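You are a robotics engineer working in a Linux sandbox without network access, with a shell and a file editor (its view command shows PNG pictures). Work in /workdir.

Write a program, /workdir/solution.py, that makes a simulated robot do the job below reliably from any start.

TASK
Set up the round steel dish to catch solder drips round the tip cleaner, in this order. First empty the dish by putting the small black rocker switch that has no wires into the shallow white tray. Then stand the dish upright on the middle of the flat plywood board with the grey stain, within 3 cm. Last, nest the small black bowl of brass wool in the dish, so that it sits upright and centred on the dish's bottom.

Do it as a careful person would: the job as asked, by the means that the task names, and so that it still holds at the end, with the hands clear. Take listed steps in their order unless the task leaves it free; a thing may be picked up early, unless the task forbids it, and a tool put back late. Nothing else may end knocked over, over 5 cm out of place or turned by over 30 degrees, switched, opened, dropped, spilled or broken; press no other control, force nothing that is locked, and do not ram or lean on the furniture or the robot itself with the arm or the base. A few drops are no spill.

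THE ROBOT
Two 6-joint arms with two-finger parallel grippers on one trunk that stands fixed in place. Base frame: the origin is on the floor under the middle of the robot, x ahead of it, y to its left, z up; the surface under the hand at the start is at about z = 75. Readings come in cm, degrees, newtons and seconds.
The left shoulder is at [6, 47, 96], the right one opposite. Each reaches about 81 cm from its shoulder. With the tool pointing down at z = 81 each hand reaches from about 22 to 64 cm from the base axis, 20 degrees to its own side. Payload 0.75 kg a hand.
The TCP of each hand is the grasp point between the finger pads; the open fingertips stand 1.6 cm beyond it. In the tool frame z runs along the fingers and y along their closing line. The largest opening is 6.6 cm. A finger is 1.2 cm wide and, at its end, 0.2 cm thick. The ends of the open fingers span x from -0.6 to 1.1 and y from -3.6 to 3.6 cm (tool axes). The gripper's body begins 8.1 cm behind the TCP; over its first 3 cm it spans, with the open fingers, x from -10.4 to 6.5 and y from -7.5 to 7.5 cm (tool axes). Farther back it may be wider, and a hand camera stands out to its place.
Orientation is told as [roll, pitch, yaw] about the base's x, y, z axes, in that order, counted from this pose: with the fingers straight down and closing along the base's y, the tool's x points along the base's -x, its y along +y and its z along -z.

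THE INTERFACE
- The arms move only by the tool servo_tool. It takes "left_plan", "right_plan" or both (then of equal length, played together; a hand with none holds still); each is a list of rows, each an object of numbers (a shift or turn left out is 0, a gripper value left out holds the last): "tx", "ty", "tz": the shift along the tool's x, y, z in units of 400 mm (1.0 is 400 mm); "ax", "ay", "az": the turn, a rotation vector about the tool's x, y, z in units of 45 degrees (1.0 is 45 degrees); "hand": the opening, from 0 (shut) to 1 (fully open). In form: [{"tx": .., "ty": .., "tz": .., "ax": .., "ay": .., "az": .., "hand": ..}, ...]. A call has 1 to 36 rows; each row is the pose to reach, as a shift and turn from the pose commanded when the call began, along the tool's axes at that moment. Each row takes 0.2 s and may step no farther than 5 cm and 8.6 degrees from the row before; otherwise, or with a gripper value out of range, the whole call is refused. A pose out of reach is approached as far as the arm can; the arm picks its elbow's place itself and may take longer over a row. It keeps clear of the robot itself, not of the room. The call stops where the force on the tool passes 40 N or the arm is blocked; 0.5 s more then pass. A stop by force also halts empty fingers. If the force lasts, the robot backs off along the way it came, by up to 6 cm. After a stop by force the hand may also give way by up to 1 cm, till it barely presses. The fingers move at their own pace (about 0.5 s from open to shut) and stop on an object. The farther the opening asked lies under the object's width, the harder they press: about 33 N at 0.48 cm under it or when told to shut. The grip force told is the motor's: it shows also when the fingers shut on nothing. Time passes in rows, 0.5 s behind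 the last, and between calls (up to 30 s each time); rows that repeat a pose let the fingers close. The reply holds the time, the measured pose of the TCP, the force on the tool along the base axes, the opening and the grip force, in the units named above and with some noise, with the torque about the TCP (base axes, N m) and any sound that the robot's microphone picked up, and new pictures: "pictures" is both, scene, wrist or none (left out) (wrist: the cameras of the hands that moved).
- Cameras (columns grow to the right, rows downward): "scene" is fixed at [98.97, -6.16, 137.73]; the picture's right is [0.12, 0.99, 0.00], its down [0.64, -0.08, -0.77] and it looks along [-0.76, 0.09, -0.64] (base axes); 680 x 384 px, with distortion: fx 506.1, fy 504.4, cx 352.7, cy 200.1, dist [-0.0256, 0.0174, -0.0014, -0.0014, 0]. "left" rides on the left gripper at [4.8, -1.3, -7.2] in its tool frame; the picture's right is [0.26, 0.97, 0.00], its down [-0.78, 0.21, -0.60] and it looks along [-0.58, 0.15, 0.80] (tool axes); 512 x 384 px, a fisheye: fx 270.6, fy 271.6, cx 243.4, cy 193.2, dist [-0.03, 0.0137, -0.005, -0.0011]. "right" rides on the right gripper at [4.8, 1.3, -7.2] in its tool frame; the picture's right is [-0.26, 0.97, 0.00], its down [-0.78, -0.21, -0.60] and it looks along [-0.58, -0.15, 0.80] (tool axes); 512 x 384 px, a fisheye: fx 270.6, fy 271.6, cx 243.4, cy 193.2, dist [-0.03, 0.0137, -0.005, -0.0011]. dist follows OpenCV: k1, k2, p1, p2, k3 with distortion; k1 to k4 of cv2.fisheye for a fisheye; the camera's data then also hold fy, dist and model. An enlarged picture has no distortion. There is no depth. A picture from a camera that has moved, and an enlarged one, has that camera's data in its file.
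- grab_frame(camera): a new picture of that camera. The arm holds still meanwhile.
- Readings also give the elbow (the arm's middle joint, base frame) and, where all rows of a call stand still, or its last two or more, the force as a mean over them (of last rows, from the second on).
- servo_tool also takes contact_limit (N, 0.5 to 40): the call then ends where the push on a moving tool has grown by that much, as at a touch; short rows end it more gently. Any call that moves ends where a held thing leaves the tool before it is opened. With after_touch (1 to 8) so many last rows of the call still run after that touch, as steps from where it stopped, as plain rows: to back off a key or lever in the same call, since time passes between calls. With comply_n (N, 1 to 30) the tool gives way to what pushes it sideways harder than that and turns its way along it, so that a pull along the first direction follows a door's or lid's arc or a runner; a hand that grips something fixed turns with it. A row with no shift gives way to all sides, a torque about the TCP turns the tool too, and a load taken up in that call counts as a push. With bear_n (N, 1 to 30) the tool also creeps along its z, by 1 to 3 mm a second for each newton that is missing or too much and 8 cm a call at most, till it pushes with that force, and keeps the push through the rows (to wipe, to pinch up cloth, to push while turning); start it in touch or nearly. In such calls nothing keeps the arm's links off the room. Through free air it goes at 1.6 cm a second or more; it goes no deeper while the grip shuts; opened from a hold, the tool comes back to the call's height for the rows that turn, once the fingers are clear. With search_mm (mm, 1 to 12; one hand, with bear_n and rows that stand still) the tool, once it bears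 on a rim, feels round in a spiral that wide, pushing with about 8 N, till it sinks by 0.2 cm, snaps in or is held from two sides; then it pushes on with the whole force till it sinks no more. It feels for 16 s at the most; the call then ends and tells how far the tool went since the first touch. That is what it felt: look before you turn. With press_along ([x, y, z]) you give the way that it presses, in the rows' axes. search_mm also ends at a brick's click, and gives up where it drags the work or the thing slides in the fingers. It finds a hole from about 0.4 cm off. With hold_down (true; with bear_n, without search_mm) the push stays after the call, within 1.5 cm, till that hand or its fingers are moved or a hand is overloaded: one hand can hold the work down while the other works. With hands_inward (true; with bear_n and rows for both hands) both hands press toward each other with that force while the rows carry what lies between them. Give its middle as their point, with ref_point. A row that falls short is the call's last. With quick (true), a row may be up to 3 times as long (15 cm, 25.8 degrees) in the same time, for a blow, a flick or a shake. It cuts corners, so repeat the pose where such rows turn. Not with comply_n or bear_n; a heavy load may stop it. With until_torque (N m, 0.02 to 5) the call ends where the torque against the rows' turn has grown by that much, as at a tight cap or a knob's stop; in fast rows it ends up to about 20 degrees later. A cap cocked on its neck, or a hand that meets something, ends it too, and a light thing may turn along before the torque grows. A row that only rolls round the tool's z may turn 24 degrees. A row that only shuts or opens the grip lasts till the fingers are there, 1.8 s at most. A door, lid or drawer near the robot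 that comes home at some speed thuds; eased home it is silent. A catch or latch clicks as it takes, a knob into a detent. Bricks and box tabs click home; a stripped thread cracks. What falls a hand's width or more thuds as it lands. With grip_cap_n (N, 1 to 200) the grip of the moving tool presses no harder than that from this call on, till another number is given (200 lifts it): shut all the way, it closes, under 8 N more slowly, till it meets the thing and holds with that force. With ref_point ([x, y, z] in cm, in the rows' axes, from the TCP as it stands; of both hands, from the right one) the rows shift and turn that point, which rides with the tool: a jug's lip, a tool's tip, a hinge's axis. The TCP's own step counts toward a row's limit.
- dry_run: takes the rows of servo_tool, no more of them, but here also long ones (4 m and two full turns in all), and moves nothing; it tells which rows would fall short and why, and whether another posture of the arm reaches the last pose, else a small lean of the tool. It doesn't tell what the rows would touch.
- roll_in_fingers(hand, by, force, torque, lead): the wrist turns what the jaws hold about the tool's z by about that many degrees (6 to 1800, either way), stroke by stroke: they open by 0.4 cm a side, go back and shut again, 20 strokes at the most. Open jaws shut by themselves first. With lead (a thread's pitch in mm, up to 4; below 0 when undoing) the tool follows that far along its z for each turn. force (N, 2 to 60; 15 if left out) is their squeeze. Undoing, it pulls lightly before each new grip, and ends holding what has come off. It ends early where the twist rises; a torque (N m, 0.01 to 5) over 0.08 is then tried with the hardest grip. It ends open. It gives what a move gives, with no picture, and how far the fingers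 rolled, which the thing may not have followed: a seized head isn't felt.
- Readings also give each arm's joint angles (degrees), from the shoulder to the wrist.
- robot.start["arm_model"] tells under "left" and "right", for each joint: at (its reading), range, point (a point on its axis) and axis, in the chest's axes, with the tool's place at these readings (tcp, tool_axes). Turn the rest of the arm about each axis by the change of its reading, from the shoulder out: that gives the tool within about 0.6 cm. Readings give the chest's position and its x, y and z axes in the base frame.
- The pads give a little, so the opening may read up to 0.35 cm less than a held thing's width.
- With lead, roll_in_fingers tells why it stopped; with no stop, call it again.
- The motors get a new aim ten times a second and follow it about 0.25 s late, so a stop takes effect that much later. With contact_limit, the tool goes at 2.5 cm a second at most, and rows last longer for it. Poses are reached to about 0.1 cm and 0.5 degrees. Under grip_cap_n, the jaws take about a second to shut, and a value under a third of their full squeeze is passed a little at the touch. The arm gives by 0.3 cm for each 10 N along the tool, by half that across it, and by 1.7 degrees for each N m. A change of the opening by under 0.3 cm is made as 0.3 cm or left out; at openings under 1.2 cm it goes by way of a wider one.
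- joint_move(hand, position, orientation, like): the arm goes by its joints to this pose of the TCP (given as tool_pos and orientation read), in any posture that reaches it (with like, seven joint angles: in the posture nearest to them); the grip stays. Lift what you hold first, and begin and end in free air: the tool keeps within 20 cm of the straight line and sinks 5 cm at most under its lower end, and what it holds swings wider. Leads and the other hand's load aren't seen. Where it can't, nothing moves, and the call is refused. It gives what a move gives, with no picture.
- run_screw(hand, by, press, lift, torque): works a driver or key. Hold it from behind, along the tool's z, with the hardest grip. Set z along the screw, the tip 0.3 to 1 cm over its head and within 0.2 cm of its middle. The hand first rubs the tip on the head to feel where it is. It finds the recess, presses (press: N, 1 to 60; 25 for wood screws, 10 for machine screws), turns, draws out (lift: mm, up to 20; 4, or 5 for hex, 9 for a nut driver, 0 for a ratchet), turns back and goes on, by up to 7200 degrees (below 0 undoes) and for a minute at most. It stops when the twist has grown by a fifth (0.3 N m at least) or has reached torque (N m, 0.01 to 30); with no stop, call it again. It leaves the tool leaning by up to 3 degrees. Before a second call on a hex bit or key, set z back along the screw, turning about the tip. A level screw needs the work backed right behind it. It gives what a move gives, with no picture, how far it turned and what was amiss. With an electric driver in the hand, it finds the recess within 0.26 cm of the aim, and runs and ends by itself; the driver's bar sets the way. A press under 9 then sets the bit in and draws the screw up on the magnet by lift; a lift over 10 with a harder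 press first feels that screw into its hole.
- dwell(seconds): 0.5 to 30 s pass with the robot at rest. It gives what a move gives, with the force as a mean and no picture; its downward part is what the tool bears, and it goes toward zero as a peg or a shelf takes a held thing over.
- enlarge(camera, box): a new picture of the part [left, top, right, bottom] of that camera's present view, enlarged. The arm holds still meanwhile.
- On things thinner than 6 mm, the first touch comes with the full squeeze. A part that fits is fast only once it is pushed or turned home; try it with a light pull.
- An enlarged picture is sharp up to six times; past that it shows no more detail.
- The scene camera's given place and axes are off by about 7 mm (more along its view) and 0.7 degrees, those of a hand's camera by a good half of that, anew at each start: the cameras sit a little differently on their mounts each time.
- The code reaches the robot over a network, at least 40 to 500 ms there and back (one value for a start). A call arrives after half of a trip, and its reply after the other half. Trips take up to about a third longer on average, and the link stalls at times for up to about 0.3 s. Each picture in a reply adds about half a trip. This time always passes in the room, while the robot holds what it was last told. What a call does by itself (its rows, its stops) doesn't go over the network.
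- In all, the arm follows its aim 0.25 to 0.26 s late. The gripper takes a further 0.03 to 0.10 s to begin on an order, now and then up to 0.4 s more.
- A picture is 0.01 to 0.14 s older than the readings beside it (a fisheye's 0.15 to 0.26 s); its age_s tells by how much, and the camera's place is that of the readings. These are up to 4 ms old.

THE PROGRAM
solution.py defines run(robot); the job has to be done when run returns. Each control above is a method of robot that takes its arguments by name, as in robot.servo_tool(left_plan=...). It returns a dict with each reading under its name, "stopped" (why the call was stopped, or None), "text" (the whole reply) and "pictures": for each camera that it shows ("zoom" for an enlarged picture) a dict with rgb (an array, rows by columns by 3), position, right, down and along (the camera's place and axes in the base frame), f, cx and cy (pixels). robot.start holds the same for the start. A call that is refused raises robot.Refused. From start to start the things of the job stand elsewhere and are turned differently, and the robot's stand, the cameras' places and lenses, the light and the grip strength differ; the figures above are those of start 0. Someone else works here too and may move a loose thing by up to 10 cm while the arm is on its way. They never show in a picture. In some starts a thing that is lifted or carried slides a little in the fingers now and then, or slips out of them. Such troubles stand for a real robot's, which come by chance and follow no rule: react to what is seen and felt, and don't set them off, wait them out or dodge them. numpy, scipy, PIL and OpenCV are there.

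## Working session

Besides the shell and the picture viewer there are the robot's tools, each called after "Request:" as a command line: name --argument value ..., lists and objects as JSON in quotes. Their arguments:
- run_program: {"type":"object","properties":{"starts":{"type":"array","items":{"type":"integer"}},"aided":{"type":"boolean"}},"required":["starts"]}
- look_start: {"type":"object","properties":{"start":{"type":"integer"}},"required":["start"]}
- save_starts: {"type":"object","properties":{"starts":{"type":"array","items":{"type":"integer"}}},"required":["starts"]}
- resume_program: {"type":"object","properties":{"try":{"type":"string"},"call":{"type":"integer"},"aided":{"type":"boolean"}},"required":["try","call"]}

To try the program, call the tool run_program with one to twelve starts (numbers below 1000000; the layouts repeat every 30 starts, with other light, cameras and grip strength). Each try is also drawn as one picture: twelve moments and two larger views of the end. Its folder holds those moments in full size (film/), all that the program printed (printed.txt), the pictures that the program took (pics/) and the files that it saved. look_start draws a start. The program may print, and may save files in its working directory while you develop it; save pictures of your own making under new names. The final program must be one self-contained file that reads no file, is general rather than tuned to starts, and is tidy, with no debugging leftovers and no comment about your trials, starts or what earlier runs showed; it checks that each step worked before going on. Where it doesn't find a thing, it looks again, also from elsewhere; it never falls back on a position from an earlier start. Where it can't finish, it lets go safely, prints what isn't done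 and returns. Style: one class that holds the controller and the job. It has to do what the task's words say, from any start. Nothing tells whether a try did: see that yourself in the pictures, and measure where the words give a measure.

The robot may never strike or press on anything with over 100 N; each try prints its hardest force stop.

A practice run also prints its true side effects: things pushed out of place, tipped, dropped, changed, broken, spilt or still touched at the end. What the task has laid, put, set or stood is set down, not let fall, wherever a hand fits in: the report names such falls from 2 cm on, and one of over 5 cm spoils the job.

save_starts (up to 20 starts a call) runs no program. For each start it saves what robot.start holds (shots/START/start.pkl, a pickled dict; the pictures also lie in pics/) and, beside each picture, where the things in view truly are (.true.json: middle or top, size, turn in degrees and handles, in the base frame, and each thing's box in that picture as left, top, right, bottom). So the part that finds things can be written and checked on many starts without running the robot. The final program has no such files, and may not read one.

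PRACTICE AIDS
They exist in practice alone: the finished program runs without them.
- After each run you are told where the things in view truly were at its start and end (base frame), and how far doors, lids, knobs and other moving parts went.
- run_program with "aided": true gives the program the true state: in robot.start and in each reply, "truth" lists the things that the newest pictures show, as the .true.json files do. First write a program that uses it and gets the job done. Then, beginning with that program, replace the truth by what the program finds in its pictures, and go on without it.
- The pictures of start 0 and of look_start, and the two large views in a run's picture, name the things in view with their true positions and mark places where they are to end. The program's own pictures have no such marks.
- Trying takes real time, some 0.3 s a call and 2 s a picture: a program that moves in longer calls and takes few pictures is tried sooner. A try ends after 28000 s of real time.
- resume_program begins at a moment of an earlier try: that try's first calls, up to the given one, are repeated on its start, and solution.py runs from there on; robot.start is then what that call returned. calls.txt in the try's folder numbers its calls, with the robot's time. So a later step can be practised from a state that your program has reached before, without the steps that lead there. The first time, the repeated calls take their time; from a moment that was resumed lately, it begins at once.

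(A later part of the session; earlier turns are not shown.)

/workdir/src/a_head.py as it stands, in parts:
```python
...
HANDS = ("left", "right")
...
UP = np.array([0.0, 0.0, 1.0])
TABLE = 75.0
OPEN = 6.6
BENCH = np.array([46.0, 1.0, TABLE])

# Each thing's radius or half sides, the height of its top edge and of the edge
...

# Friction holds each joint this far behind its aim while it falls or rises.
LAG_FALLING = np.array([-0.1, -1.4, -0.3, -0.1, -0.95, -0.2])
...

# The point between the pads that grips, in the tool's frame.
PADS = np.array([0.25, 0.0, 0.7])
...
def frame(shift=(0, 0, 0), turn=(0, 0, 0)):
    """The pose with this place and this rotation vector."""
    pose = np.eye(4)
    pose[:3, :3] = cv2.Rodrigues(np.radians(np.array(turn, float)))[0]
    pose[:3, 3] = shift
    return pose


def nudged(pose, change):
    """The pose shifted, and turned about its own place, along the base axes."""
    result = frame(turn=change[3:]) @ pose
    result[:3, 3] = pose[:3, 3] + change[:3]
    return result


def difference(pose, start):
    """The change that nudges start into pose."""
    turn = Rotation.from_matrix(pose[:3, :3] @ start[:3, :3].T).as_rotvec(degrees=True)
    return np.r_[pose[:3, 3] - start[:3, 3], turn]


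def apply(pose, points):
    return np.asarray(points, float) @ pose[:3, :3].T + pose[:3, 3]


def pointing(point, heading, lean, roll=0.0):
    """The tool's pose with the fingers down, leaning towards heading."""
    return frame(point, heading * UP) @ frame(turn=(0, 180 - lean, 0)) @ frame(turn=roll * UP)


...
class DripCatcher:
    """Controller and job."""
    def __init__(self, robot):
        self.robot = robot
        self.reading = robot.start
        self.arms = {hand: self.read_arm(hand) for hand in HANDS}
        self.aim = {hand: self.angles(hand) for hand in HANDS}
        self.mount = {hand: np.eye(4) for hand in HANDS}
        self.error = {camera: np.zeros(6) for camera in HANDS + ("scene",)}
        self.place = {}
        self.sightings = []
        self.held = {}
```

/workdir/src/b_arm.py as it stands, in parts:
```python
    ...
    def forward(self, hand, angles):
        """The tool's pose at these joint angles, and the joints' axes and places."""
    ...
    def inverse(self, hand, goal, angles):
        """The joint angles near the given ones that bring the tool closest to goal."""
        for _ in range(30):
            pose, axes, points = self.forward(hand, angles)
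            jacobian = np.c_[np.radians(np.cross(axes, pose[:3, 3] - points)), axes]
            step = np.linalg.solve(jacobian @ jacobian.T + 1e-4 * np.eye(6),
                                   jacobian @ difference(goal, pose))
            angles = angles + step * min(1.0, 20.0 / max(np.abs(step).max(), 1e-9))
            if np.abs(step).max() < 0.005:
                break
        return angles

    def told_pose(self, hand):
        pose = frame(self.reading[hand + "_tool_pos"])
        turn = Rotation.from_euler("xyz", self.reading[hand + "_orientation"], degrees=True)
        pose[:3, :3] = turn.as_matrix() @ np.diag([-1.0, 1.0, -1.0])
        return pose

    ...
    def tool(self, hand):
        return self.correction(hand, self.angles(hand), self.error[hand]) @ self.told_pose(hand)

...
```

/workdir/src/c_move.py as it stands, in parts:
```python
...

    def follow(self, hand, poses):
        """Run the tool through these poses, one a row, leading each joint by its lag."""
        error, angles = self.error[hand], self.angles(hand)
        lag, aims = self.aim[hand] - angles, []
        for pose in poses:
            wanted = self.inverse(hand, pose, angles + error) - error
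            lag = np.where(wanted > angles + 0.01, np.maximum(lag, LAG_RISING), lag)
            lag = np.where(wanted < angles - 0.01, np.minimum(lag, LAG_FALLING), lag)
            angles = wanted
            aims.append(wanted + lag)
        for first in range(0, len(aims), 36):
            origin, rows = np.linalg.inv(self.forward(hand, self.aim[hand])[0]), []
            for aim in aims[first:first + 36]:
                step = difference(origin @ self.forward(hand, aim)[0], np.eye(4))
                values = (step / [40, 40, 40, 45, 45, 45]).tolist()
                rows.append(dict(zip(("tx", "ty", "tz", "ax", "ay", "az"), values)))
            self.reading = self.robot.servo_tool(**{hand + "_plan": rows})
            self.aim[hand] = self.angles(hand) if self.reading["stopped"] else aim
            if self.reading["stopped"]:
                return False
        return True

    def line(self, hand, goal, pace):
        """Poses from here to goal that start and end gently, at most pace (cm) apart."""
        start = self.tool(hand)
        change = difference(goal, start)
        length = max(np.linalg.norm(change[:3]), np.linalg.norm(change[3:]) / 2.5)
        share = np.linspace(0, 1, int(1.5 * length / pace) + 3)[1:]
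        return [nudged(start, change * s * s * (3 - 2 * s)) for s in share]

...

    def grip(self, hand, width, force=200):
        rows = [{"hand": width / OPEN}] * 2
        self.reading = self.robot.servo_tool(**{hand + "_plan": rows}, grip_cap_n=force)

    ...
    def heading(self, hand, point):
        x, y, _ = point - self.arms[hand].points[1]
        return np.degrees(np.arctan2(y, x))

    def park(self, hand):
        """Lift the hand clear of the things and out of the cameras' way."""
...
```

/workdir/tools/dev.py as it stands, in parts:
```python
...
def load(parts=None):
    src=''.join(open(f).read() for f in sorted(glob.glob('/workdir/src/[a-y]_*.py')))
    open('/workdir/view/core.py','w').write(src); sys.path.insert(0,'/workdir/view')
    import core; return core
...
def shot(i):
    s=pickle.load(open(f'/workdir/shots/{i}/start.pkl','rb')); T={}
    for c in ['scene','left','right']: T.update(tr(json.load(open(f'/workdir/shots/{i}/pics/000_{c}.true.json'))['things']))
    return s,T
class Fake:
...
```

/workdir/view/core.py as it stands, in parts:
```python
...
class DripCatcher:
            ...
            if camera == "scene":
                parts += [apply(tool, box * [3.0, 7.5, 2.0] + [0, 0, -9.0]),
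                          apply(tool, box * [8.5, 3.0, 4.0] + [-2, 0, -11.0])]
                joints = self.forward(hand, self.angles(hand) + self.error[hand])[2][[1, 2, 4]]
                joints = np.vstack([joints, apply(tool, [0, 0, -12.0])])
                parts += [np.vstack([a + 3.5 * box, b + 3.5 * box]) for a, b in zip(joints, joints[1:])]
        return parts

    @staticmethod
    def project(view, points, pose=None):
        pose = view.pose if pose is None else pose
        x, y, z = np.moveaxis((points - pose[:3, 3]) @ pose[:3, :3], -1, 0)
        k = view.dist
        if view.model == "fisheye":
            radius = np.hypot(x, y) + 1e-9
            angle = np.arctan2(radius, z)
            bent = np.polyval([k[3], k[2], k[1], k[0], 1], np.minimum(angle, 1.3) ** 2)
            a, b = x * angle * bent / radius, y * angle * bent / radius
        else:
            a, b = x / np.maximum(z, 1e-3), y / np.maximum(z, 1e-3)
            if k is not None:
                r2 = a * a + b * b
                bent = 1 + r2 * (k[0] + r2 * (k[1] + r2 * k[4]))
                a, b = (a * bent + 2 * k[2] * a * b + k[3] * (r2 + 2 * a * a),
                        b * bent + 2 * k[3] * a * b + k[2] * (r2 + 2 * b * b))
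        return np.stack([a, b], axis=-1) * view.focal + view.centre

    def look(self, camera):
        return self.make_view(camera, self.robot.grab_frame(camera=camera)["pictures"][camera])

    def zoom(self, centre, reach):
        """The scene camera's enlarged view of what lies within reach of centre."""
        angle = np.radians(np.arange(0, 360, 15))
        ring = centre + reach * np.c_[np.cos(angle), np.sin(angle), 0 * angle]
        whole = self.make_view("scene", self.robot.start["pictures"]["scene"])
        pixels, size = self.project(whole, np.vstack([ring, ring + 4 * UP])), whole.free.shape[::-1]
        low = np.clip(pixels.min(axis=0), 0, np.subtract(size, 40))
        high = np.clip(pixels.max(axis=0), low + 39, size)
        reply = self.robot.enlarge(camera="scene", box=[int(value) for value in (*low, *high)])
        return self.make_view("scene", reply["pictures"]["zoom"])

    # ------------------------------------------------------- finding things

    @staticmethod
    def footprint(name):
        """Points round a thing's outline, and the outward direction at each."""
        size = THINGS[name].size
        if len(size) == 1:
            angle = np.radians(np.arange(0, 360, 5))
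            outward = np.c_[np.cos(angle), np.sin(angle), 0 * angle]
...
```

View /workdir/view/a.png

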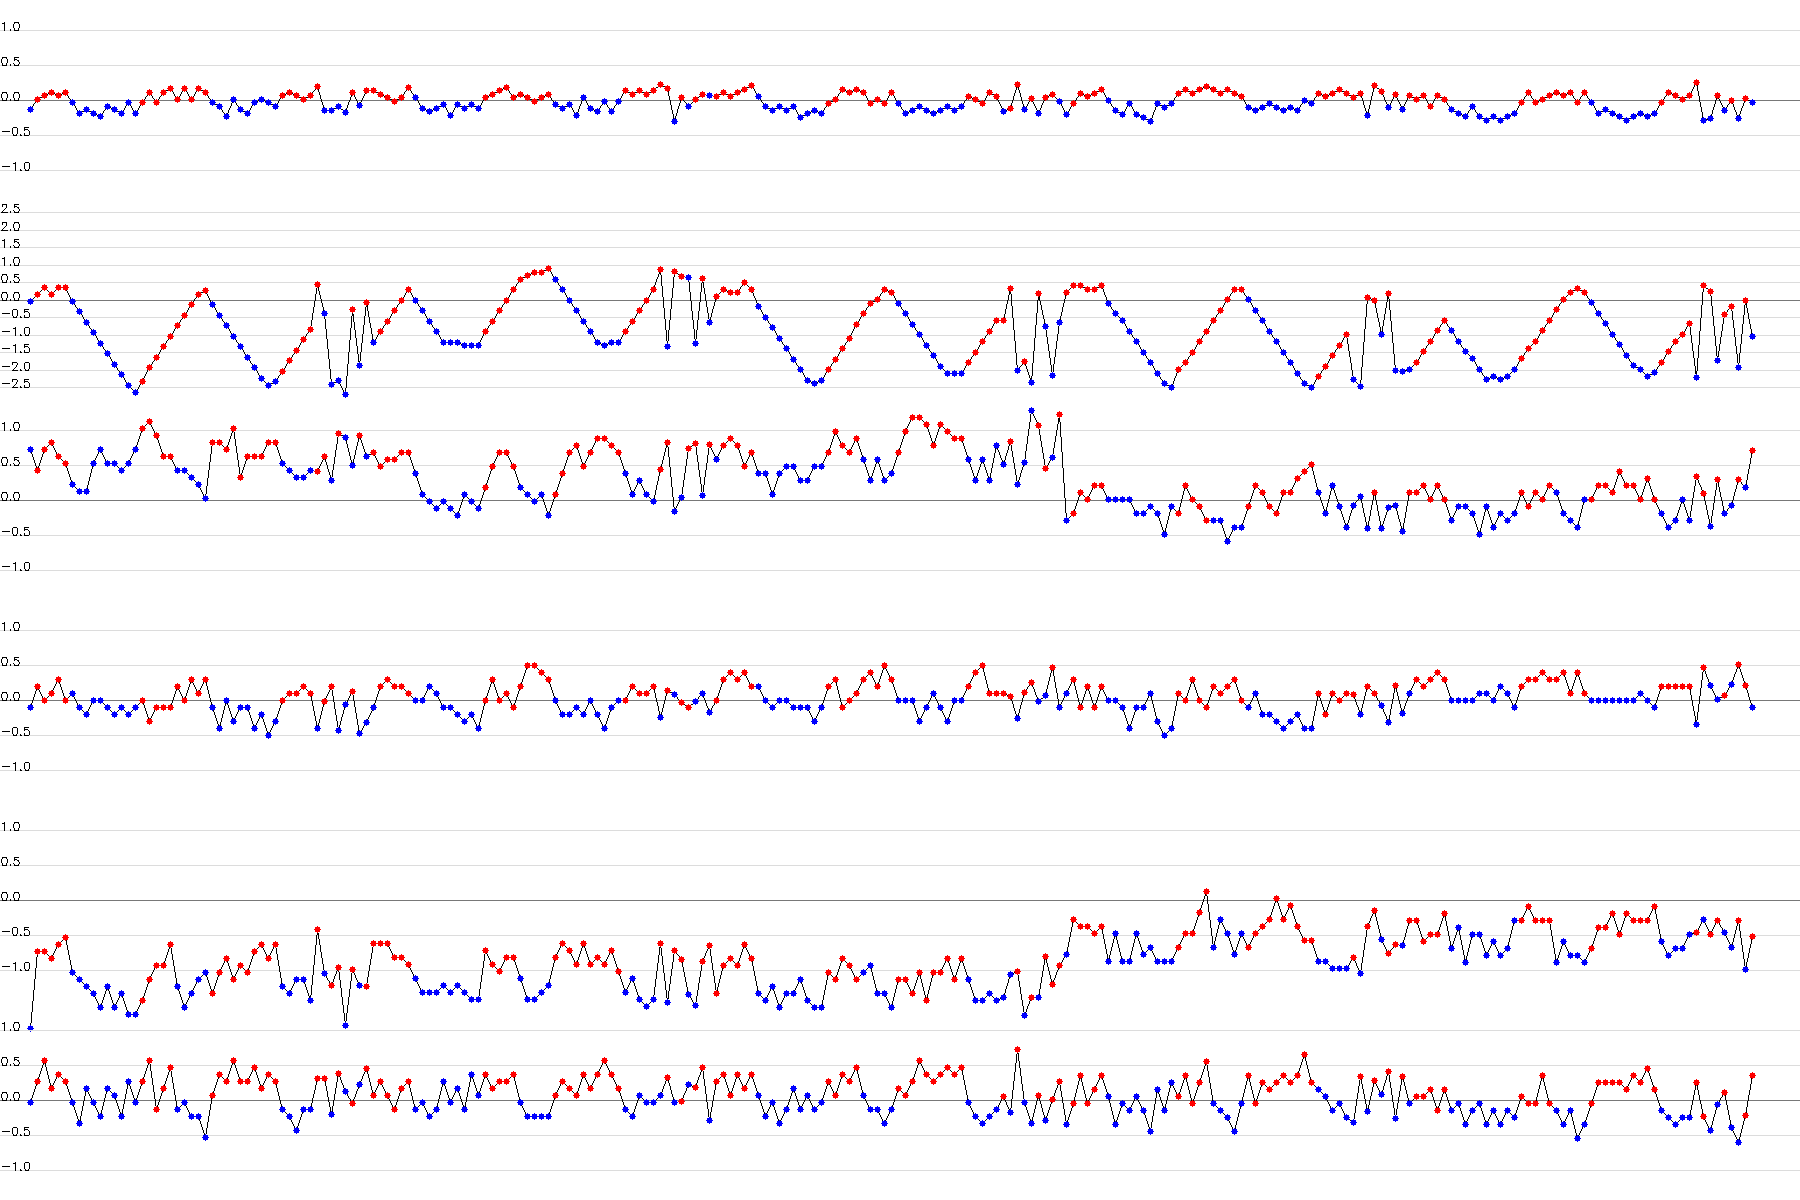

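```bash
cd /workdir; python3 - <<'EOF'
import re
s=open('src/a_head.py').read()
a=s.index('# Friction holds'); b=s.index('# The point between')
s=s[:a]+'''# Friction holds each joint this far behind its aim. The shoulder's lag grows with
# its angle: the table gives angles, and the lag there while it falls and rises.
LAG = np.array([0.1, 0.0, 0.15, 0.12, 0.17, 0.15])
SHOULDER_LAG = ([-10, 19, 40, 60], [-0.9, -1.2, -2.2, -2.4], [0.8, 0.8, 0.3, 0.25])

'''+s[b:]
s=s.replace('''        self.aim = {hand: self.angles(hand) for hand in HANDS}
''','''        self.way = {hand: np.zeros(6) for hand in HANDS}
        self.aim = {hand: self.angles(hand) for hand in HANDS}
''')
open('src/a_head.py','w').write(s)
s=open('src/c_move.py').read()
a=s.index('    def follow'); b=s.index('    def line')
s=s[:a]+'''    @staticmethod
    def lag(angles, way):
        """How far the joints trail their aims after moving this way (1 up, -1 down)."""
        falling, rising = (np.interp(angles[1], SHOULDER_LAG[0], lags) for lags in SHOULDER_LAG[1:])
        lag = LAG * way
        lag[1] = np.interp(way[1], [-1, 1], [falling, rising])
        return lag

    def follow(self, hand, poses):
        """Run the tool through these poses, leading each joint by its lag. False if stopped."""
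        error, angles, way, aims = self.error[hand], self.angles(hand), self.way[hand], [self.aim[hand]]
        offset = aims[0] - angles - self.lag(angles, way)
        for pose in poses:
            step = self.inverse(hand, pose, angles + error) - error - angles
            step[(step * way <= 0) & (np.abs(step) < 0.1)] = 0
            angles, way = angles + step, np.where(step == 0, way, np.sign(step))
            aim = angles + offset + self.lag(angles, way)
            stride = difference(self.forward(hand, aim)[0], self.forward(hand, aims[-1])[0])
            count = int(max(np.linalg.norm(stride[:3]) / 4, np.linalg.norm(stride[3:]) / 7)) + 1
            aims += list(np.linspace(aims[-1], aim, count + 1)[1:])
        self.way[hand] = way
        for first in range(1, len(aims), 36):
            origin, rows = np.linalg.inv(self.forward(hand, self.aim[hand])[0]), []
            for aim in aims[first:first + 36]:
                step = difference(origin @ self.forward(hand, aim)[0], np.eye(4))
                values = (step / [40, 40, 40, 45, 45, 45]).tolist()
                rows.append(dict(zip(("tx", "ty", "tz", "ax", "ay", "az"), values)))
            self.reading, self.aim[hand] = self.robot.servo_tool(**{hand + "_plan": rows}), aim
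            if self.reading["stopped"]:
                self.aim[hand], self.way[hand] = self.angles(hand), np.zeros(6)
                return False
        return True

'''+s[b:]
open('src/c_move.py','w').write(s)
EOF
cat > tools/e6_tail.py <<'EOF'

import pickle
np.set_printoptions(linewidth=220, suppress=True, precision=2)
def run(robot):
    c=DripCatcher(robot); rng=np.random.default_rng(1); LOG=[]
    for h,targets in (('left',[((54,4,90),28),((36,18,88),0),((58,0,90),36),((38,-2,88),12)]),('right',[((54,-12,90),16),((36,-5,88),0),((58,-2,90),28)])):
        def go(goal,pace,tag,n=4):
            E=[]
            for k in range(n):
                c.follow(h,c.line(h,goal,pace)); E.append(difference(c.tool(h),goal))
                if np.linalg.norm(E[-1][:3])<.1: break
            print(tag,'first',E[0],'|',np.array([np.linalg.norm(e[:3]) for e in E]),'q',c.angles(h)); LOG.append((tag,E))
        for p,lean in targets:
            p=np.array(p,float); P=pointing(p,c.heading(h,p),lean)
            go(P@frame(-5*UP),2,'far')
            for k in range(2):
                Q=nudged(P,rng.normal(size=6)*[.5,.5,0,0,0,3])
                go(Q@frame(-3*UP),.7,'near'); go(Q,.4,'in'); go(frame(3*UP)@Q,.7,'up'); go(frame(3*UP+rng.normal(size=3)*[.4,.4,0])@Q,.4,'side'); go(Q,.4,'down'); go(Q@frame(-6*UP),.7,'out')
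        c.park(h)
    for t in ('far','near','in','up','side','down','out'):
        print(t,'first',np.sqrt(np.mean([E[0]**2 for a,E in LOG if a==t],axis=0)),'last',np.array([np.linalg.norm(E[-1][:3]) for a,E in LOG if a==t]),'n',np.mean([len(E) for a,E in LOG if a==t]))
EOF
cat src/a_head.py src/b_arm.py src/c_move.py tools/e6_tail.py > solution.py
```

```text
(no output)
```

Request:
run_program --starts '[3]' --aided true

```text
start 3: the program ran to its end; ended at 796 s after 355 calls; force stops 3, the hardest at 40 N; side effects: none; picture: runs/010_start3/film.png
truly, at the start (base frame, cm): spare rocker switch middle [53.0, 0.0, 76.5], turned -90.0 degrees; sleeve tray top [34.9, 10.5, 75.4], turned -98.0 degrees; steel dish middle [53.0, 0.0, 77.0], turned -90.0 degrees; plywood offcut middle [35.2, -15.1, 75.9], turned -94.0 degrees; brass wool tip cleaner middle [54.3, -13.6, 76.4], turned -38.0 degrees; sleeve tray middle [34.9, 10.5, 75.8], turned -98.0 degrees; spare switch rocker middle [53.0, 0.0, 77.6], turned to -8.0 degrees (shut -8.0, open 8.0); wooden stick middle [31.0, 31.0, 75.2], turned -76.0 degrees; tape measure middle [66.0, 3.0, 78.3], turned -80.0 degrees; wax tin middle [66.0, -8.0, 76.0], turned -90.0 degrees; pliers handle middle [36.8, 44.0, 75.5], turned to 41.0 degrees (shut 0.0, open 44.0); soldering iron rest middle [55.0, 37.9, 77.7], turned -86.0 degrees
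truly, at the end (base frame, cm): spare rocker switch middle [53.0, 0.0, 76.5], turned -90.0 degrees; sleeve tray top [34.9, 10.5, 75.4], turned -98.0 degrees; steel dish middle [53.0, 0.0, 77.0], turned -90.0 degrees; plywood offcut middle [35.3, -14.3, 75.9], turned -92.0 degrees; brass wool tip cleaner middle [54.3, -13.6, 76.4], turned -38.0 degrees; spare switch rocker middle [53.0, 0.0, 77.6], turned to -8.0 degrees (shut -8.0, open 8.0); wooden stick middle [31.0, 31.0, 75.2], turned -76.0 degrees; pliers handle middle [36.8, 44.0, 75.5], turned to 41.0 degrees (shut 0.0, open 44.0); wax tin middle [66.0, -8.0, 76.0], turned -90.0 degrees; sponge middle [66.0, -19.0, 76.6]; sleeve tray middle [34.9, 10.5, 75.8], turned -98.0 degrees; tape measure middle [66.0, 3.0, 78.3], turned -80.0 degrees; flat-nose pliers middle [37.4, 50.1, 75.6], turned -90.0 degrees; wired switch rocker middle [24.2, 57.1, 76.5], turned to -8.0 degrees (shut -8.0, open 8.0); wired rocker switch middle [24.8, 57.8, 75.9], turned -36.0 degrees; threaded heat-shrink sleeve middle [23.0, 57.6, 73.2], turned 165.0 degrees
truly, parts that move: spare switch rocker turns from -8 (shut) to 8 (open) degrees: -8 at the start, -8 to -8 on the way, -8 at the end; pliers handle turns from 0 (shut) to 44 (open) degrees: 41 at the start, 41 to 41 on the way, 41 at the end; wired switch rocker turns from -8 (shut) to 8 (open) degrees: -8 at the start, -8 to -8 on the way, -8 at the end; hinged desk lid turns from 0 (shut) to 80 (open) degrees: -0 at the start, -0 to -0 on the way, -0 at the end
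[0.25 0.1  0.12 0.58] q [40.8 50.7 35.2 -0.1 65.3 -0.4]
near first [-0.17  0.11 -0.33 -0.22  0.62 -0.09] | [0.39 0.15 0.08] q [39.8 60.1 21.2  1.6 70.7 -3.8]
in first [-0.94 -0.95 -0.18  0.33  0.04  0.31] | [1.35 1.26 0.83 0.92] q [39.8 68.1 11.5  1.7 73.  -3.5]
up first [-0.85 -0.9   1.6   0.83 -1.   -0.08] | [2.02 1.62 2.32 6.13] q [39.8 42.8 57.   1.7 52.8 -4. ]
side first [-12.76 -11.17  -1.9    1.27  -2.24  -0.67] | [17.06 44.86 48.82 49.11] q [ 40.4  -6.5 164.5  29.1  -2.3 -21.8]
down first [  0.74 -59.3    5.37  88.38  20.75 -20.13] | [59.55 77.49 10.01  9.3 ] q [  32.5   43.7   65.3 -168.7  -40.9  174.8]
out first [  0.84  -7.31  -9.68   6.84   4.23 -10.59] | [12.16 23.94 32.04 16.35] q [  33.2   24.5  100.6 -143.8  -29.2  174.6]
near first [-10.55 -10.39  -5.57  22.21  16.36 -15.85] | [15.82 16.25 17.66 18.85] q [  28.2   24.5  104.8 -135.3  -30.5  174.1]
in first [-12.75 -15.52  -5.71  25.18  25.31 -27.09] | [20.89 22.52 24.74 30.36] q [  44.6   20.6  114.4 -122.8  -40.8  174.2]
up first [-21.72  20.01  18.47  75.14   3.47  -3.23] | [34.83 51.87 17.31 34.56] q [   3.7    9.1   96.2 -138.7  -38.6  174.3]
side first [ -0.1  -36.16  11.25  40.16   1.58 -41.1 ] | [37.87 38.17 33.57  1.91] q [  42.3   58.3   25.   174.1  -69.4 -170.4]
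down first [-0.32  0.07 -0.62 -1.43 -0.72 -0.02] | [0.7  0.7  2.38 0.45] q [  42.2   60.3   26.6  174.1  -65.3 -170.2]
out first [ 0.23  1.33  1.38 -0.1  -1.75  0.05] | [1.93 0.99 0.37 0.25] q [  42.4   49.2   37.1  174.1  -65.6 -169.4]
far first [0.09 0.1  0.26 0.27 0.48 0.2 ] last [0.31 0.08 0.19 0.1  0.18 0.1  0.58] n 3.5714285714285716
near first [2.82 2.78 1.5  5.94 4.38 4.24] last [ 0.44  0.05  0.09  0.23  0.2   0.27  0.09  0.15  0.21  0.17  0.07  0.16  0.08 18.85] n 3.5
in first [3.42 4.16 1.54 6.73 6.77 7.24] last [ 0.08  0.07  0.22  0.06  0.09  0.31  0.45  0.05  0.09  0.09  0.06  0.14  0.92 30.36] n 3.0714285714285716
up first [ 5.81  5.35  4.96 20.08  0.99  0.88] last [ 0.49  0.05  0.06  0.09  0.07  0.04  0.08  0.49  0.07  0.25  0.34  0.21  6.13 34.56] n 3.0
side first [ 3.41 10.12  3.05 10.74  0.76 10.99] last [ 0.36  0.06  0.08  0.09  0.1   0.11  0.07  0.09  0.07  0.06  0.1   0.2  49.11  1.91] n 3.2857142857142856
down first [ 0.24 15.85  1.46 23.63  5.55  5.38] last [0.26 0.1  0.03 0.07 0.08 0.1  0.03 0.09 0.24 0.07 0.08 0.15 9.3  0.45] n 2.7142857142857144
out first [0.25 1.99 2.62 1.86 1.24 2.84] last [ 0.25  0.05  0.08  0.06  0.09  0.43  0.08  0.31  0.07  0.24  0.1   0.18 16.35  0.25] n 3.357142857142857
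```

```bash
cd /workdir; cat runs/010_start3/printed.txt | cut -c1-170 | head -90
```

```text
far first [-0.15  0.07 -0.43  0.4   0.85  0.22] | [0.47 0.3  0.18 0.31] q [41.9 37.8 60.4  0.2 54.3 -0.3]
near first [-0.02  0.06  0.22 -0.2   0.04 -0.08] | [0.23 0.26 0.11 0.44] q [41.8 40.4 59.3 -0.9 52.9  1.4]
in first [ 0.01 -0.    0.12 -0.    0.13  0.17] | [0.12 0.08] q [41.6 45.1 55.2 -0.5 51.8  1.4]
up first [ 0.13  0.19 -0.   -0.    0.13  0.17] | [0.23 0.23 0.42 0.49] q [41.7 44.1 51.8 -0.9 56.8  1.3]
side first [ 0.16 -0.06  0.37 -0.66 -0.1   0.28] | [0.41 0.1  0.21 0.36] q [41.5 43.3 53.1 -0.6 56.2  1.2]
down first [ 0.12 -0.11  0.35 -0.12 -0.55 -0.04] | [0.39 0.34 0.23 0.26] q [41.6 44.8 55.3 -0.8 51.8  1.5]
out first [ 0.1  -0.1   0.11 -0.53 -0.08  0.33] | [0.18 0.14 0.38 0.25] q [41.8 35.7 61.7 -0.4 54.6  1.5]
near first [-0.    0.02  0.04  0.13 -0.12  0.1 ] | [0.05] q [41.5 40.7 57.9  0.8 53.4 -2.1]
in first [ 0.04  0.05 -0.04  0.06 -0.19  0.1 ] | [0.07] q [41.5 45.5 54.4  0.8 52.1 -2.1]
up first [-0.01 -0.04 -0.01 -0.2   0.05 -0.29] | [0.05] q [41.4 44.6 50.3  1.4 57.1 -2.7]
side first [-0.16 -0.02 -0.03 -0.   -0.   -0.1 ] | [0.16 0.16 0.24 0.06] q [41.2 44.7 50.1  1.4 56.9 -2.6]
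down first [ 0.03 -0.08  0.04 -0.07 -0.07 -0.1 ] | [0.1] q [41.5 45.7 53.9  1.2 52.3 -2.4]
out first [-0.02  0.04 -0.15  0.46 -0.02  0.09] | [0.16 0.1  0.05] q [41.4 36.4 60.7  1.1 54.9 -2.3]
far first [ 0.11 -0.02 -0.13  0.   -0.28 -0.27] | [0.17 0.17 0.15 0.08] q [44.1 15.2 95.3 -0.2 69.7 -0.1]
near first [ 0.19 -0.19  0.25 -0.34 -0.24  0.01] | [0.37 0.22 0.31 0.09] q [44.6 16.4 97.7 -0.1 65.8  3.6]
in first [ 0.09 -0.18  0.34 -0.26 -0.3  -0.29] | [0.4  0.12 0.29 0.22] q [ 44.4  18.7 100.3   0.1  61.4   3.4]
up first [-0.03  0.1  -0.05  0.    0.   -0.29] | [0.11 0.06] q [44.6 16.2 97.8 -0.3 66.   3.6]
side first [ 0.15 -0.12  0.06 -0.15  0.13  0.41] | [0.2  0.21 0.08] q [46.5 15.7 98.4 -0.3 65.8  5.4]
down first [-0.01 -0.03  0.01  0.28  0.02 -0.39] | [0.03] q [ 44.6  18.9 100.   -0.2  61.4   3.3]
out first [-0.18  0.14 -0.31 -0.02  0.28 -0.09] | [0.38 0.08] q [44.4 14.3 94.4  0.2 71.6  3.4]
near first [ 0.21 -0.27  0.22 -0.14 -0.42  0.36] | [0.41 0.16 0.16 0.23] q [44.3 16.3 97.9 -0.3 66.2 -0.9]
in first [ 0.12 -0.13  0.15 -0.35  0.07 -0.14] | [0.23 0.06] q [ 44.1  18.8 100.3   0.   61.   -0.8]
up first [-0.26  0.17 -0.12  0.42 -0.   -0.04] | [0.33 0.09] q [44.1 16.3 97.7  0.2 66.1 -1.2]
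side first [ 0.08 -0.02 -0.08  0.07  0.21 -0.04] | [0.12 0.36 0.09] q [43.3 16.9 96.6 -0.2 66.5 -1.8]
down first [-0.02 -0.06  0.03  0.    0.28 -0.04] | [0.07] q [ 44.1  18.9 100.    0.3  61.4  -1.3]
out first [-0.21  0.22 -0.25  0.21  0.07 -0.14] | [0.39 0.06] q [44.2 14.4 94.4 -0.2 71.5 -1.1]
far first [ 0.07  0.06  0.46 -0.3   0.27  0.11] | [0.47 0.26 0.35 0.19] q [42.3 45.4 49.6 -0.2 49.4 -0.3]
near first [ 0.11 -0.   -0.02 -0.12  0.11  0.34] | [0.11 0.25 0.28 0.2 ] q [42.6 51.1 42.3  1.2 50.9 -1.8]
in first [ 0.13  0.08  0.01 -0.21 -0.21 -0.34] | [0.15 0.15 0.25 0.09] q [42.5 58.3 32.9  1.3 52.6 -2.3]
up first [-0.11  0.06 -0.27  0.48  0.37  0.22] | [0.3  0.07] q [42.4 59.6 24.4  1.3 59.9 -2.1]
side first [ 0.07  0.06 -0.08 -0.19  0.04 -0.06] | [0.12 0.1 ] q [43.  63.  17.5  0.2 63.7 -1. ]
down first [-0.05 -0.04  0.29 -0.57 -0.01 -0.04] | [0.3  0.28 0.39 0.08] q [42.6 58.1 33.2  0.9 52.4 -1.8]
out first [ 0.01  0.09 -0.06  0.09  0.33 -0.16] | [0.11 0.09] q [42.4 44.5 49.6  1.1 49.9 -2. ]
near first [-0.03 -0.08 -0.23 -0.01 -0.13 -0.29] | [0.24 0.21 0.16 0.27] q [42.3 49.4 44.9 -0.7 49.3  1.1]
in first [-0.07  0.02 -0.42  0.08  0.46  0.07] | [0.43 0.24 0.22 0.31] q [42.2 57.3 35.1 -0.6 52.3  1. ]
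up first [ 0.05 -0.04  0.23 -0.25 -0.04  0.13] | [0.24 0.12 0.24 0.04] q [42.2 57.4 28.8 -0.8 57.9  1.1]
side first [ 0.09 -0.01  0.41 -0.13 -0.02  0.29] | [0.42 0.17 0.16 0.11] q [42.2 55.1 33.3 -0.8 55.9  1.7]
down first [ 0.06 -0.09  0.29 -0.32 -0.25 -0.11] | [0.31 0.1 ] q [42.2 57.2 35.1 -0.6 51.6  1.1]
out first [-0.02  0.02  0.2  -0.2  -0.23  0.05] | [0.2  0.38 0.27 0.43] q [42.3 43.5 51.1 -1.2 48.9  1.5]
far first [-0.   -0.01 -0.14  0.08 -0.3  -0.08] | [0.14 0.16 0.16 0.1 ] q [56.8 39.1 56.8  0.1 72.  -0.1]
near first [-0.11  0.14 -0.03  0.34  0.21  0.09] | [0.18 0.09] q [56.7 42.8 53.9  0.2 71.4 -1.2]
in first [ 0.09 -0.04  0.26 -0.42 -0.27  0.09] | [0.28 0.27 0.13 0.45] q [56.7 45.1 54.6 -0.1 67.8 -1.1]
up first [-0.21  0.03 -0.56  0.27  0.52  0.13] | [0.6  0.08] q [56.8 44.2 51.1  0.2 72.7 -1.2]
side first [ 0.1  -0.02  0.22 -0.07 -0.27 -0.06] | [0.24 0.21 0.07] q [56.6 43.9 51.8  0.2 72.1 -1.3]
down first [-0.02  0.1  -0.24  0.29  0.3  -0.03] | [0.26 0.03] q [56.7 45.3 54.8  0.2 67.9 -1.2]
out first [-0.06  0.08 -0.27  0.48  0.18  0.02] | [0.29 0.38 0.19 0.08] q [56.6 40.1 53.3  0.2 74.6 -1.4]
near first [-0.02 -0.04  0.17 -0.09 -0.05  0.1 ] | [0.17 0.16 0.17 0.15] q [56.9 39.7 59.3  1.2 69.1 -5.1]
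in first [-0.16  0.11 -0.28  0.3   0.5  -0.06] | [0.34 0.05] q [56.9 42.7 59.8  1.  65.6 -5.2]
up first [ 0.03  0.1  -0.11  0.14 -0.26  0.06] | [0.15 0.15 0.25 0.49] q [57.  41.1 56.2  0.9 70.1 -5.1]
side first [-0.01  0.05  0.08 -0.27  0.08 -0.04] | [0.09] q [56.4 40.2 58.4  1.4 69.4 -5.8]
down first [ 0.01  0.02 -0.09  0.13  0.18 -0.12] | [0.09] q [56.8 42.8 59.7  1.2 65.7 -5.5]
out first [-0.22  0.   -0.31  0.71  0.16 -0.16] | [0.38 0.18 0.22 0.31] q [56.7 36.9 58.4  0.9 72.1 -5.2]
far first [-0.12 -0.03 -0.18  0.16  0.61 -0.26] | [0.21 0.16 0.22 0.18] q [36.  36.4 58.5 -0.1 69.1  0. ]
near first [-0.01 -0.16  0.06 -0.19  0.12  0.12] | [0.17 0.14 0.14 0.21] q [37.4 38.3 59.1 -2.1 66.3  6.7]
in first [-0.14 -0.03  0.13  0.16  0.1   0.1 ] | [0.2  0.13 0.09] q [37.  41.5 58.7 -1.5 63.8  5.8]
up first [ 0.07 -0.02 -0.03 -0.19 -0.24 -0.04] | [0.07] q [37.2 40.5 54.8 -1.9 68.8  5.9]
side first [ 0.09  0.16  0.04 -0.06 -0.27 -0.01] | [0.19 0.07] q [36.9 39.8 55.9 -1.1 68.4  5.5]
down first [ 0.07 -0.11  0.22 -0.08 -0.05  0.02] | [0.25 0.23 0.18 0.24] q [37.3 41.4 58.9 -1.5 64.   6. ]
out first [ 0.07  0.1  -0.29  0.08  0.05 -0.03] | [0.31 0.07] q [37.3 35.5 58.3 -1.8 70.4  5.8]
near first [ 0.07  0.07  0.55  0.63 -0.42 -0.19] | [0.55 0.32 0.16 0.17] q [35.5 37.4 60.5 -0.6 65.8  1.3]
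in first [-0.11 -0.08  0.07  0.1   0.19 -0.12] | [0.15 0.13 0.09] q [35.5 40.6 60.3 -0.1 63.   1.4]
up first [-0.01 -0.19 -0.29 -0.22 -0.03 -0.13] | [0.35 0.39 0.4  0.25] q [35.6 39.4 57.1 -0.5 67.6  1.5]
side first [-0.08 -0.06 -0.06 -0.42  0.44 -0.  ] | [0.12 0.12 0.15 0.06] q [35.6 39.7 56.2 -0.1 68.2  1.3]
down first [ 0.17  0.06  0.36 -0.02 -0.14 -0.01] | [0.4  0.22 0.07] q [35.5 40.5 60.6 -0.4 62.8  1.8]
out first [-0.08 -0.09 -0.45 -0.17  0.25  0.02] | [0.46 0.12 0.12 0.24] q [35.5 34.7 59.6 -0.4 69.4  1.4]
far first [-0.01  0.03  0.09  0.23 -0.53  0.24] | [0.1] q [54.6 34.2 64.3 -0.3 81.2 -0.1]
near first [ 0.01  0.15  0.06 -0.01  0.14  0.09] | [0.16 0.1  0.07] q [54.2 36.1 64.8  0.  79.   6.2]
in first [ 0.03 -0.01  0.17  0.07 -0.07 -0.01] | [0.17 0.06] q [54.1 37.7 68.   0.  74.3  6.3]
up first [-0.15 -0.28 -0.45 -0.51  0.33 -0.21] | [0.55 0.35 0.29 0.34] q [54.1 36.3 65.2  0.1 78.8  6.3]
side first [-0.02 -0.09 -0.09 -0.29  0.27 -0.41] | [0.13 0.35 0.18 0.1 ] q [54.2 36.3 64.8  0.1 79.1  6.4]
down first [ 0.1   0.11  0.07  0.22 -0.06  0.19] | [0.17 0.27 0.08] q [54.1 37.7 68.1  0.1 74.4  6.8]
out first [ 0.   -0.09 -0.29 -0.45  0.54  0.09] | [0.3  0.22 0.16 0.1 ] q [54.1 35.3 60.7  0.1 84.5  6.4]
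near first [ 0.25  0.09  0.12  0.29 -0.3  -0.22] | [0.29 0.19 0.24 0.16] q [54.2 35.  67.   0.1 78.  -4. ]
in first [ 0.06  0.22  0.35  0.49 -0.54  0.08] | [0.42 0.12 0.14 0.14] q [54.1 36.8 69.8 -0.1 73.6 -4.1]
up first [-0.07 -0.05 -0.21 -0.31  0.07  0.18] | [0.23 0.1  0.26 0.21] q [54.2 34.9 66.8  0.2 78.3 -4.1]
side first [ 0.12 -0.04 -0.04 -0.14 -0.03  0.28] | [0.13 0.19 0.15 0.2 ] q [53.8 34.3 68.2  0.1 77.6 -4.5]
down first [ 0.27  0.04  0.25  0.17 -0.11 -0.22] | [0.37 0.2  0.19 0.15] q [54.3 36.6 69.8 -0.1 73.4 -4.1]
out first [-0.05 -0.09 -0.2  -0.51  0.31  0.58] | [0.23 0.21 0.15 0.18] q [54.  33.9 63.2  0.1 83.4 -4.1]
far first [-0.03  0.24  0.08  0.4   0.08  0.12] | [0.25 0.1  0.12 0.58] q [40.8 50.7 35.2 -0.1 65.3 -0.4]
near first [-0.17  0.11 -0.33 -0.22  0.62 -0.09] | [0.39 0.15 0.08] q [39.8 60.1 21.2  1.6 70.7 -3.8]
in first [-0.94 -0.95 -0.18  0.33  0.04  0.31] | [1.35 1.26 0.83 0.92] q [39.8 68.1 11.5  1.7 73.  -3.5]
up first [-0.85 -0.9   1.6   0.83 -1.   -0.08] | [2.02 1.62 2.32 6.13] q [39.8 42.8 57.   1.7 52.8 -4. ]
side first [-12.76 -11.17  -1.9    1.27  -2.24  -0.67] | [17.06 44.86 48.82 49.11] q [ 40.4  -6.5 164.5  29.1  -2.3 -21.8]
down first [  0.74 -59.3    5.37  88.38  20.75 -20.13] | [59.55 77.49 10.01  9.3 ] q [  32.5   43.7   65.3 -168.7  -40.9  174.8]
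out first [  0.84  -7.31  -9.68   6.84   4.23 -10.59] | [12.16 23.94 32.04 16.35] q [  33.2   24.5  100.6 -143.8  -29.2  174.6]
near first [-10.55 -10.39  -5.57  22.21  16.36 -15.85] | [15.82 16.25 17.66 18.85] q [  28.2   24.5  104.8 -135.3  -30.5  174.1]
in first [-12.75 -15.52  -5.71  25.18  25.31 -27.09] | [20.89 22.52 24.74 30.36] q [  44.6   20.6  114.4 -122.8  -40.8  174.2]
up first [-21.72  20.01  18.47  75.14   3.47  -3.23] | [34.83 51.87 17.31 34.56] q [   3.7    9.1   96.2 -138.7  -38.6  174.3]
side first [ -0.1  -36.16  11.25  40.16   1.58 -41.1 ] | [37.87 38.17 33.57  1.91] q [  42.3   58.3   25.   174.1  -69.4 -170.4]
down first [-0.32  0.07 -0.62 -1.43 -0.72 -0.02] | [0.7  0.7  2.38 0.45] q [  42.2   60.3   26.6  174.1  -65.3 -170.2]
```

```bash
cd /workdir; python3 - <<'EOF'
s=open('src/a_head.py').read()
s=s.replace('''        self.aim = {hand: self.angles(hand) for hand in HANDS}
''','''        self.aim = {hand: self.told_pose(hand) for hand in HANDS}
''')
open('src/a_head.py','w').write(s)
s=open('src/b_arm.py').read()
s=s.replace('''            angles = angles + step * min(1.0, 20.0 / max(np.abs(step).max(), 1e-9))
''','''            angles = angles + step * min(1.0, 20.0 / max(np.abs(step).max(), 1e-9))
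            angles[2] = max(angles[2], 12.0)
''')
open('src/b_arm.py','w').write(s)
s=open('src/c_move.py').read()
a=s.index('    def follow'); b=s.index('    def grip')
s=s[:a]+'''    def follow(self, hand, poses):
        """Run the tool through these poses, leading each joint by its lag. False if stopped."""
        error, angles, way, aims = self.error[hand], self.angles(hand), self.way[hand], [self.aim[hand]]
        offset = difference(aims[0], self.forward(hand, angles + self.lag(angles, way))[0])
        for pose in poses:
            step = self.inverse(hand, pose, angles + error) - error - angles
            step[np.abs(step) < np.where(step * way > 0, 0.02, 0.1)] = 0
            angles, way = angles + step, np.where(step == 0, way, np.sign(step))
            aim = nudged(self.forward(hand, angles + self.lag(angles, way))[0], offset)
            last, stride = aims[-1], difference(aim, aims[-1])
            count = int(max(np.linalg.norm(stride[:3]) / 4, np.linalg.norm(stride[3:]) / 7)) + 1
            aims += [nudged(last, stride * (part + 1) / count) for part in range(count)]
        self.way[hand] = way
        for first in range(1, len(aims), 36):
            origin, rows = np.linalg.inv(self.aim[hand]), []
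            for aim in aims[first:first + 36]:
                values = difference(origin @ aim, np.eye(4)) / [40, 40, 40, 45, 45, 45]
                rows.append(dict(zip(("tx", "ty", "tz", "ax", "ay", "az"), values.tolist())))
            self.reading, self.aim[hand] = self.robot.servo_tool(**{hand + "_plan": rows}), aim
            if self.reading["stopped"]:
                self.aim[hand], self.way[hand] = self.told_pose(hand), np.zeros(6)
                return False
        return True

    def line(self, hand, goal, pace):
        """Poses from here to goal that start and end gently, at most pace (cm) apart."""
        start = self.tool(hand)
        change = difference(goal, start)
        length = max(np.linalg.norm(change[:3]), np.linalg.norm(change[3:]) / 2.5)
        share = np.linspace(0, 1, int(1.5 * length / pace) + 3)[1:]
        return [nudged(start, change * s * s * (3 - 2 * s)) for s in share]

    def trim(self, hand, goal, depth=0.2):
        """Close in on goal by swinging the wrist alone, which moves most finely."""
        for _ in range(6):
            tool = self.tool(hand)
            x, y, z = apply(np.linalg.inv(tool), goal[:3, 3])
            if np.hypot(x, y) < 0.1 and abs(z) < depth:
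                return True
            swing = frame(-HAND * UP, np.degrees([-y, x, 0]) / HAND) @ frame(HAND * UP)
            pose = tool @ swing if abs(z) < depth and np.hypot(x, y) < 0.6 else goal
            if np.linalg.norm([x, y, z]) > 1.5 or not self.follow(hand, [pose] * 2):
                return False
        return np.linalg.norm(self.tool(hand)[:3, 3] - goal[:3, 3]) < 2 * depth

    def move(self, hand, goal, pace=2.0):
        return self.follow(hand, self.line(hand, goal, pace))

'''+s[b:]
open('src/c_move.py','w').write(s)
EOF
cd tools; python3 -c "
from dev import *
K=load(); s,T=shot(0); c=K.DripCatcher(Fake(s)); arm=c.arms['left']
print(np.linalg.norm(np.diff(np.vstack([arm.points[[1,2,4]],arm.tool[:3,3]]),axis=0),axis=1), arm.limits, arm.points, arm.tool)"
```

```text
[30.58 30.01 19.97] [[-175.  175.]
 [-104.   70.]
 [   2.  178.]
 [-175.  175.]
 [-105.  126.]
 [-175.  175.]] [[  5.98  47.01  91.21]
 [  5.98  47.01  96.01]
 [ 14.71  35.94 123.15]
 [ 27.1   20.23 123.05]
 [ 33.29  12.38 123.  ]
 [ 33.2   12.49 112.53]] [[ -1.     0.    -0.01  33.13]
 [  0.     1.     0.01  12.59]
 [  0.01   0.01  -1.   103.03]
 [  0.     0.     0.     1.  ]]
```

```bash
cd /workdir; python3 - <<'EOF'
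s=open('src/a_head.py').read()
s=s.replace('''OPEN = 6.6
''','''OPEN = 6.6
HAND = 20.0
''')
open('src/a_head.py','w').write(s)
EOF
cat > tools/e6_tail.py <<'EOF'

import pickle
np.set_printoptions(linewidth=220, suppress=True, precision=2)
def run(robot):
    c=DripCatcher(robot); rng=np.random.default_rng(1); LOG=[]; f=c.follow; E=[]; G=[None]
    def follow(h,p):
        r=f(h,p); E.append(difference(c.tool(h),G[0])); return r
    c.follow=follow
    for h,targets in (('left',[((54,4,90),28),((36,18,88),0),((56,0,90),36),((38,-2,88),12)]),('right',[((54,-12,90),16),((36,-5,88),0),((55,-4,90),28)])):
        def go(goal,pace,tag,n=4):
            E.clear(); G[0]=goal; c.move(h,goal,pace); ok=c.trim(h,goal)
            print(tag,'first',E[0],'last',E[-1],'|',np.array([np.linalg.norm(e[:3]) for e in E]),ok,'q',c.angles(h)); LOG.append((tag,list(E)))
            assert np.linalg.norm(E[-1][:3])<1.5
        for p,lean in targets:
            p=np.array(p,float); P=pointing(p,c.heading(h,p),lean)
            go(P@frame(-5*UP),2,'far')
            for k in range(2):
                Q=nudged(P,rng.normal(size=6)*[.4,.4,0,0,0,3])
                go(Q@frame(-3*UP),.7,'near'); go(Q,.4,'in'); go(frame(3*UP)@Q,.7,'up'); go(frame(3*UP+rng.normal(size=3)*[.4,.4,0])@Q,.4,'side'); go(Q,.4,'down'); go(Q@frame(-6*UP),.7,'out')
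        c.park(h)
    for t in ('far','near','in','up','side','down','out'):
        print(t,'first',np.sqrt(np.mean([E[0]**2 for a,E in LOG if a==t],axis=0)),'last',np.sqrt(np.mean([E[-1]**2 for a,E in LOG if a==t],axis=0)),np.array([np.linalg.norm(E[-1][:3]) for a,E in LOG if a==t]),'n',np.mean([len(E) for a,E in LOG if a==t]))
EOF
cat src/a_head.py src/b_arm.py src/c_move.py tools/e6_tail.py > solution.py
```

```text
(no output)
```

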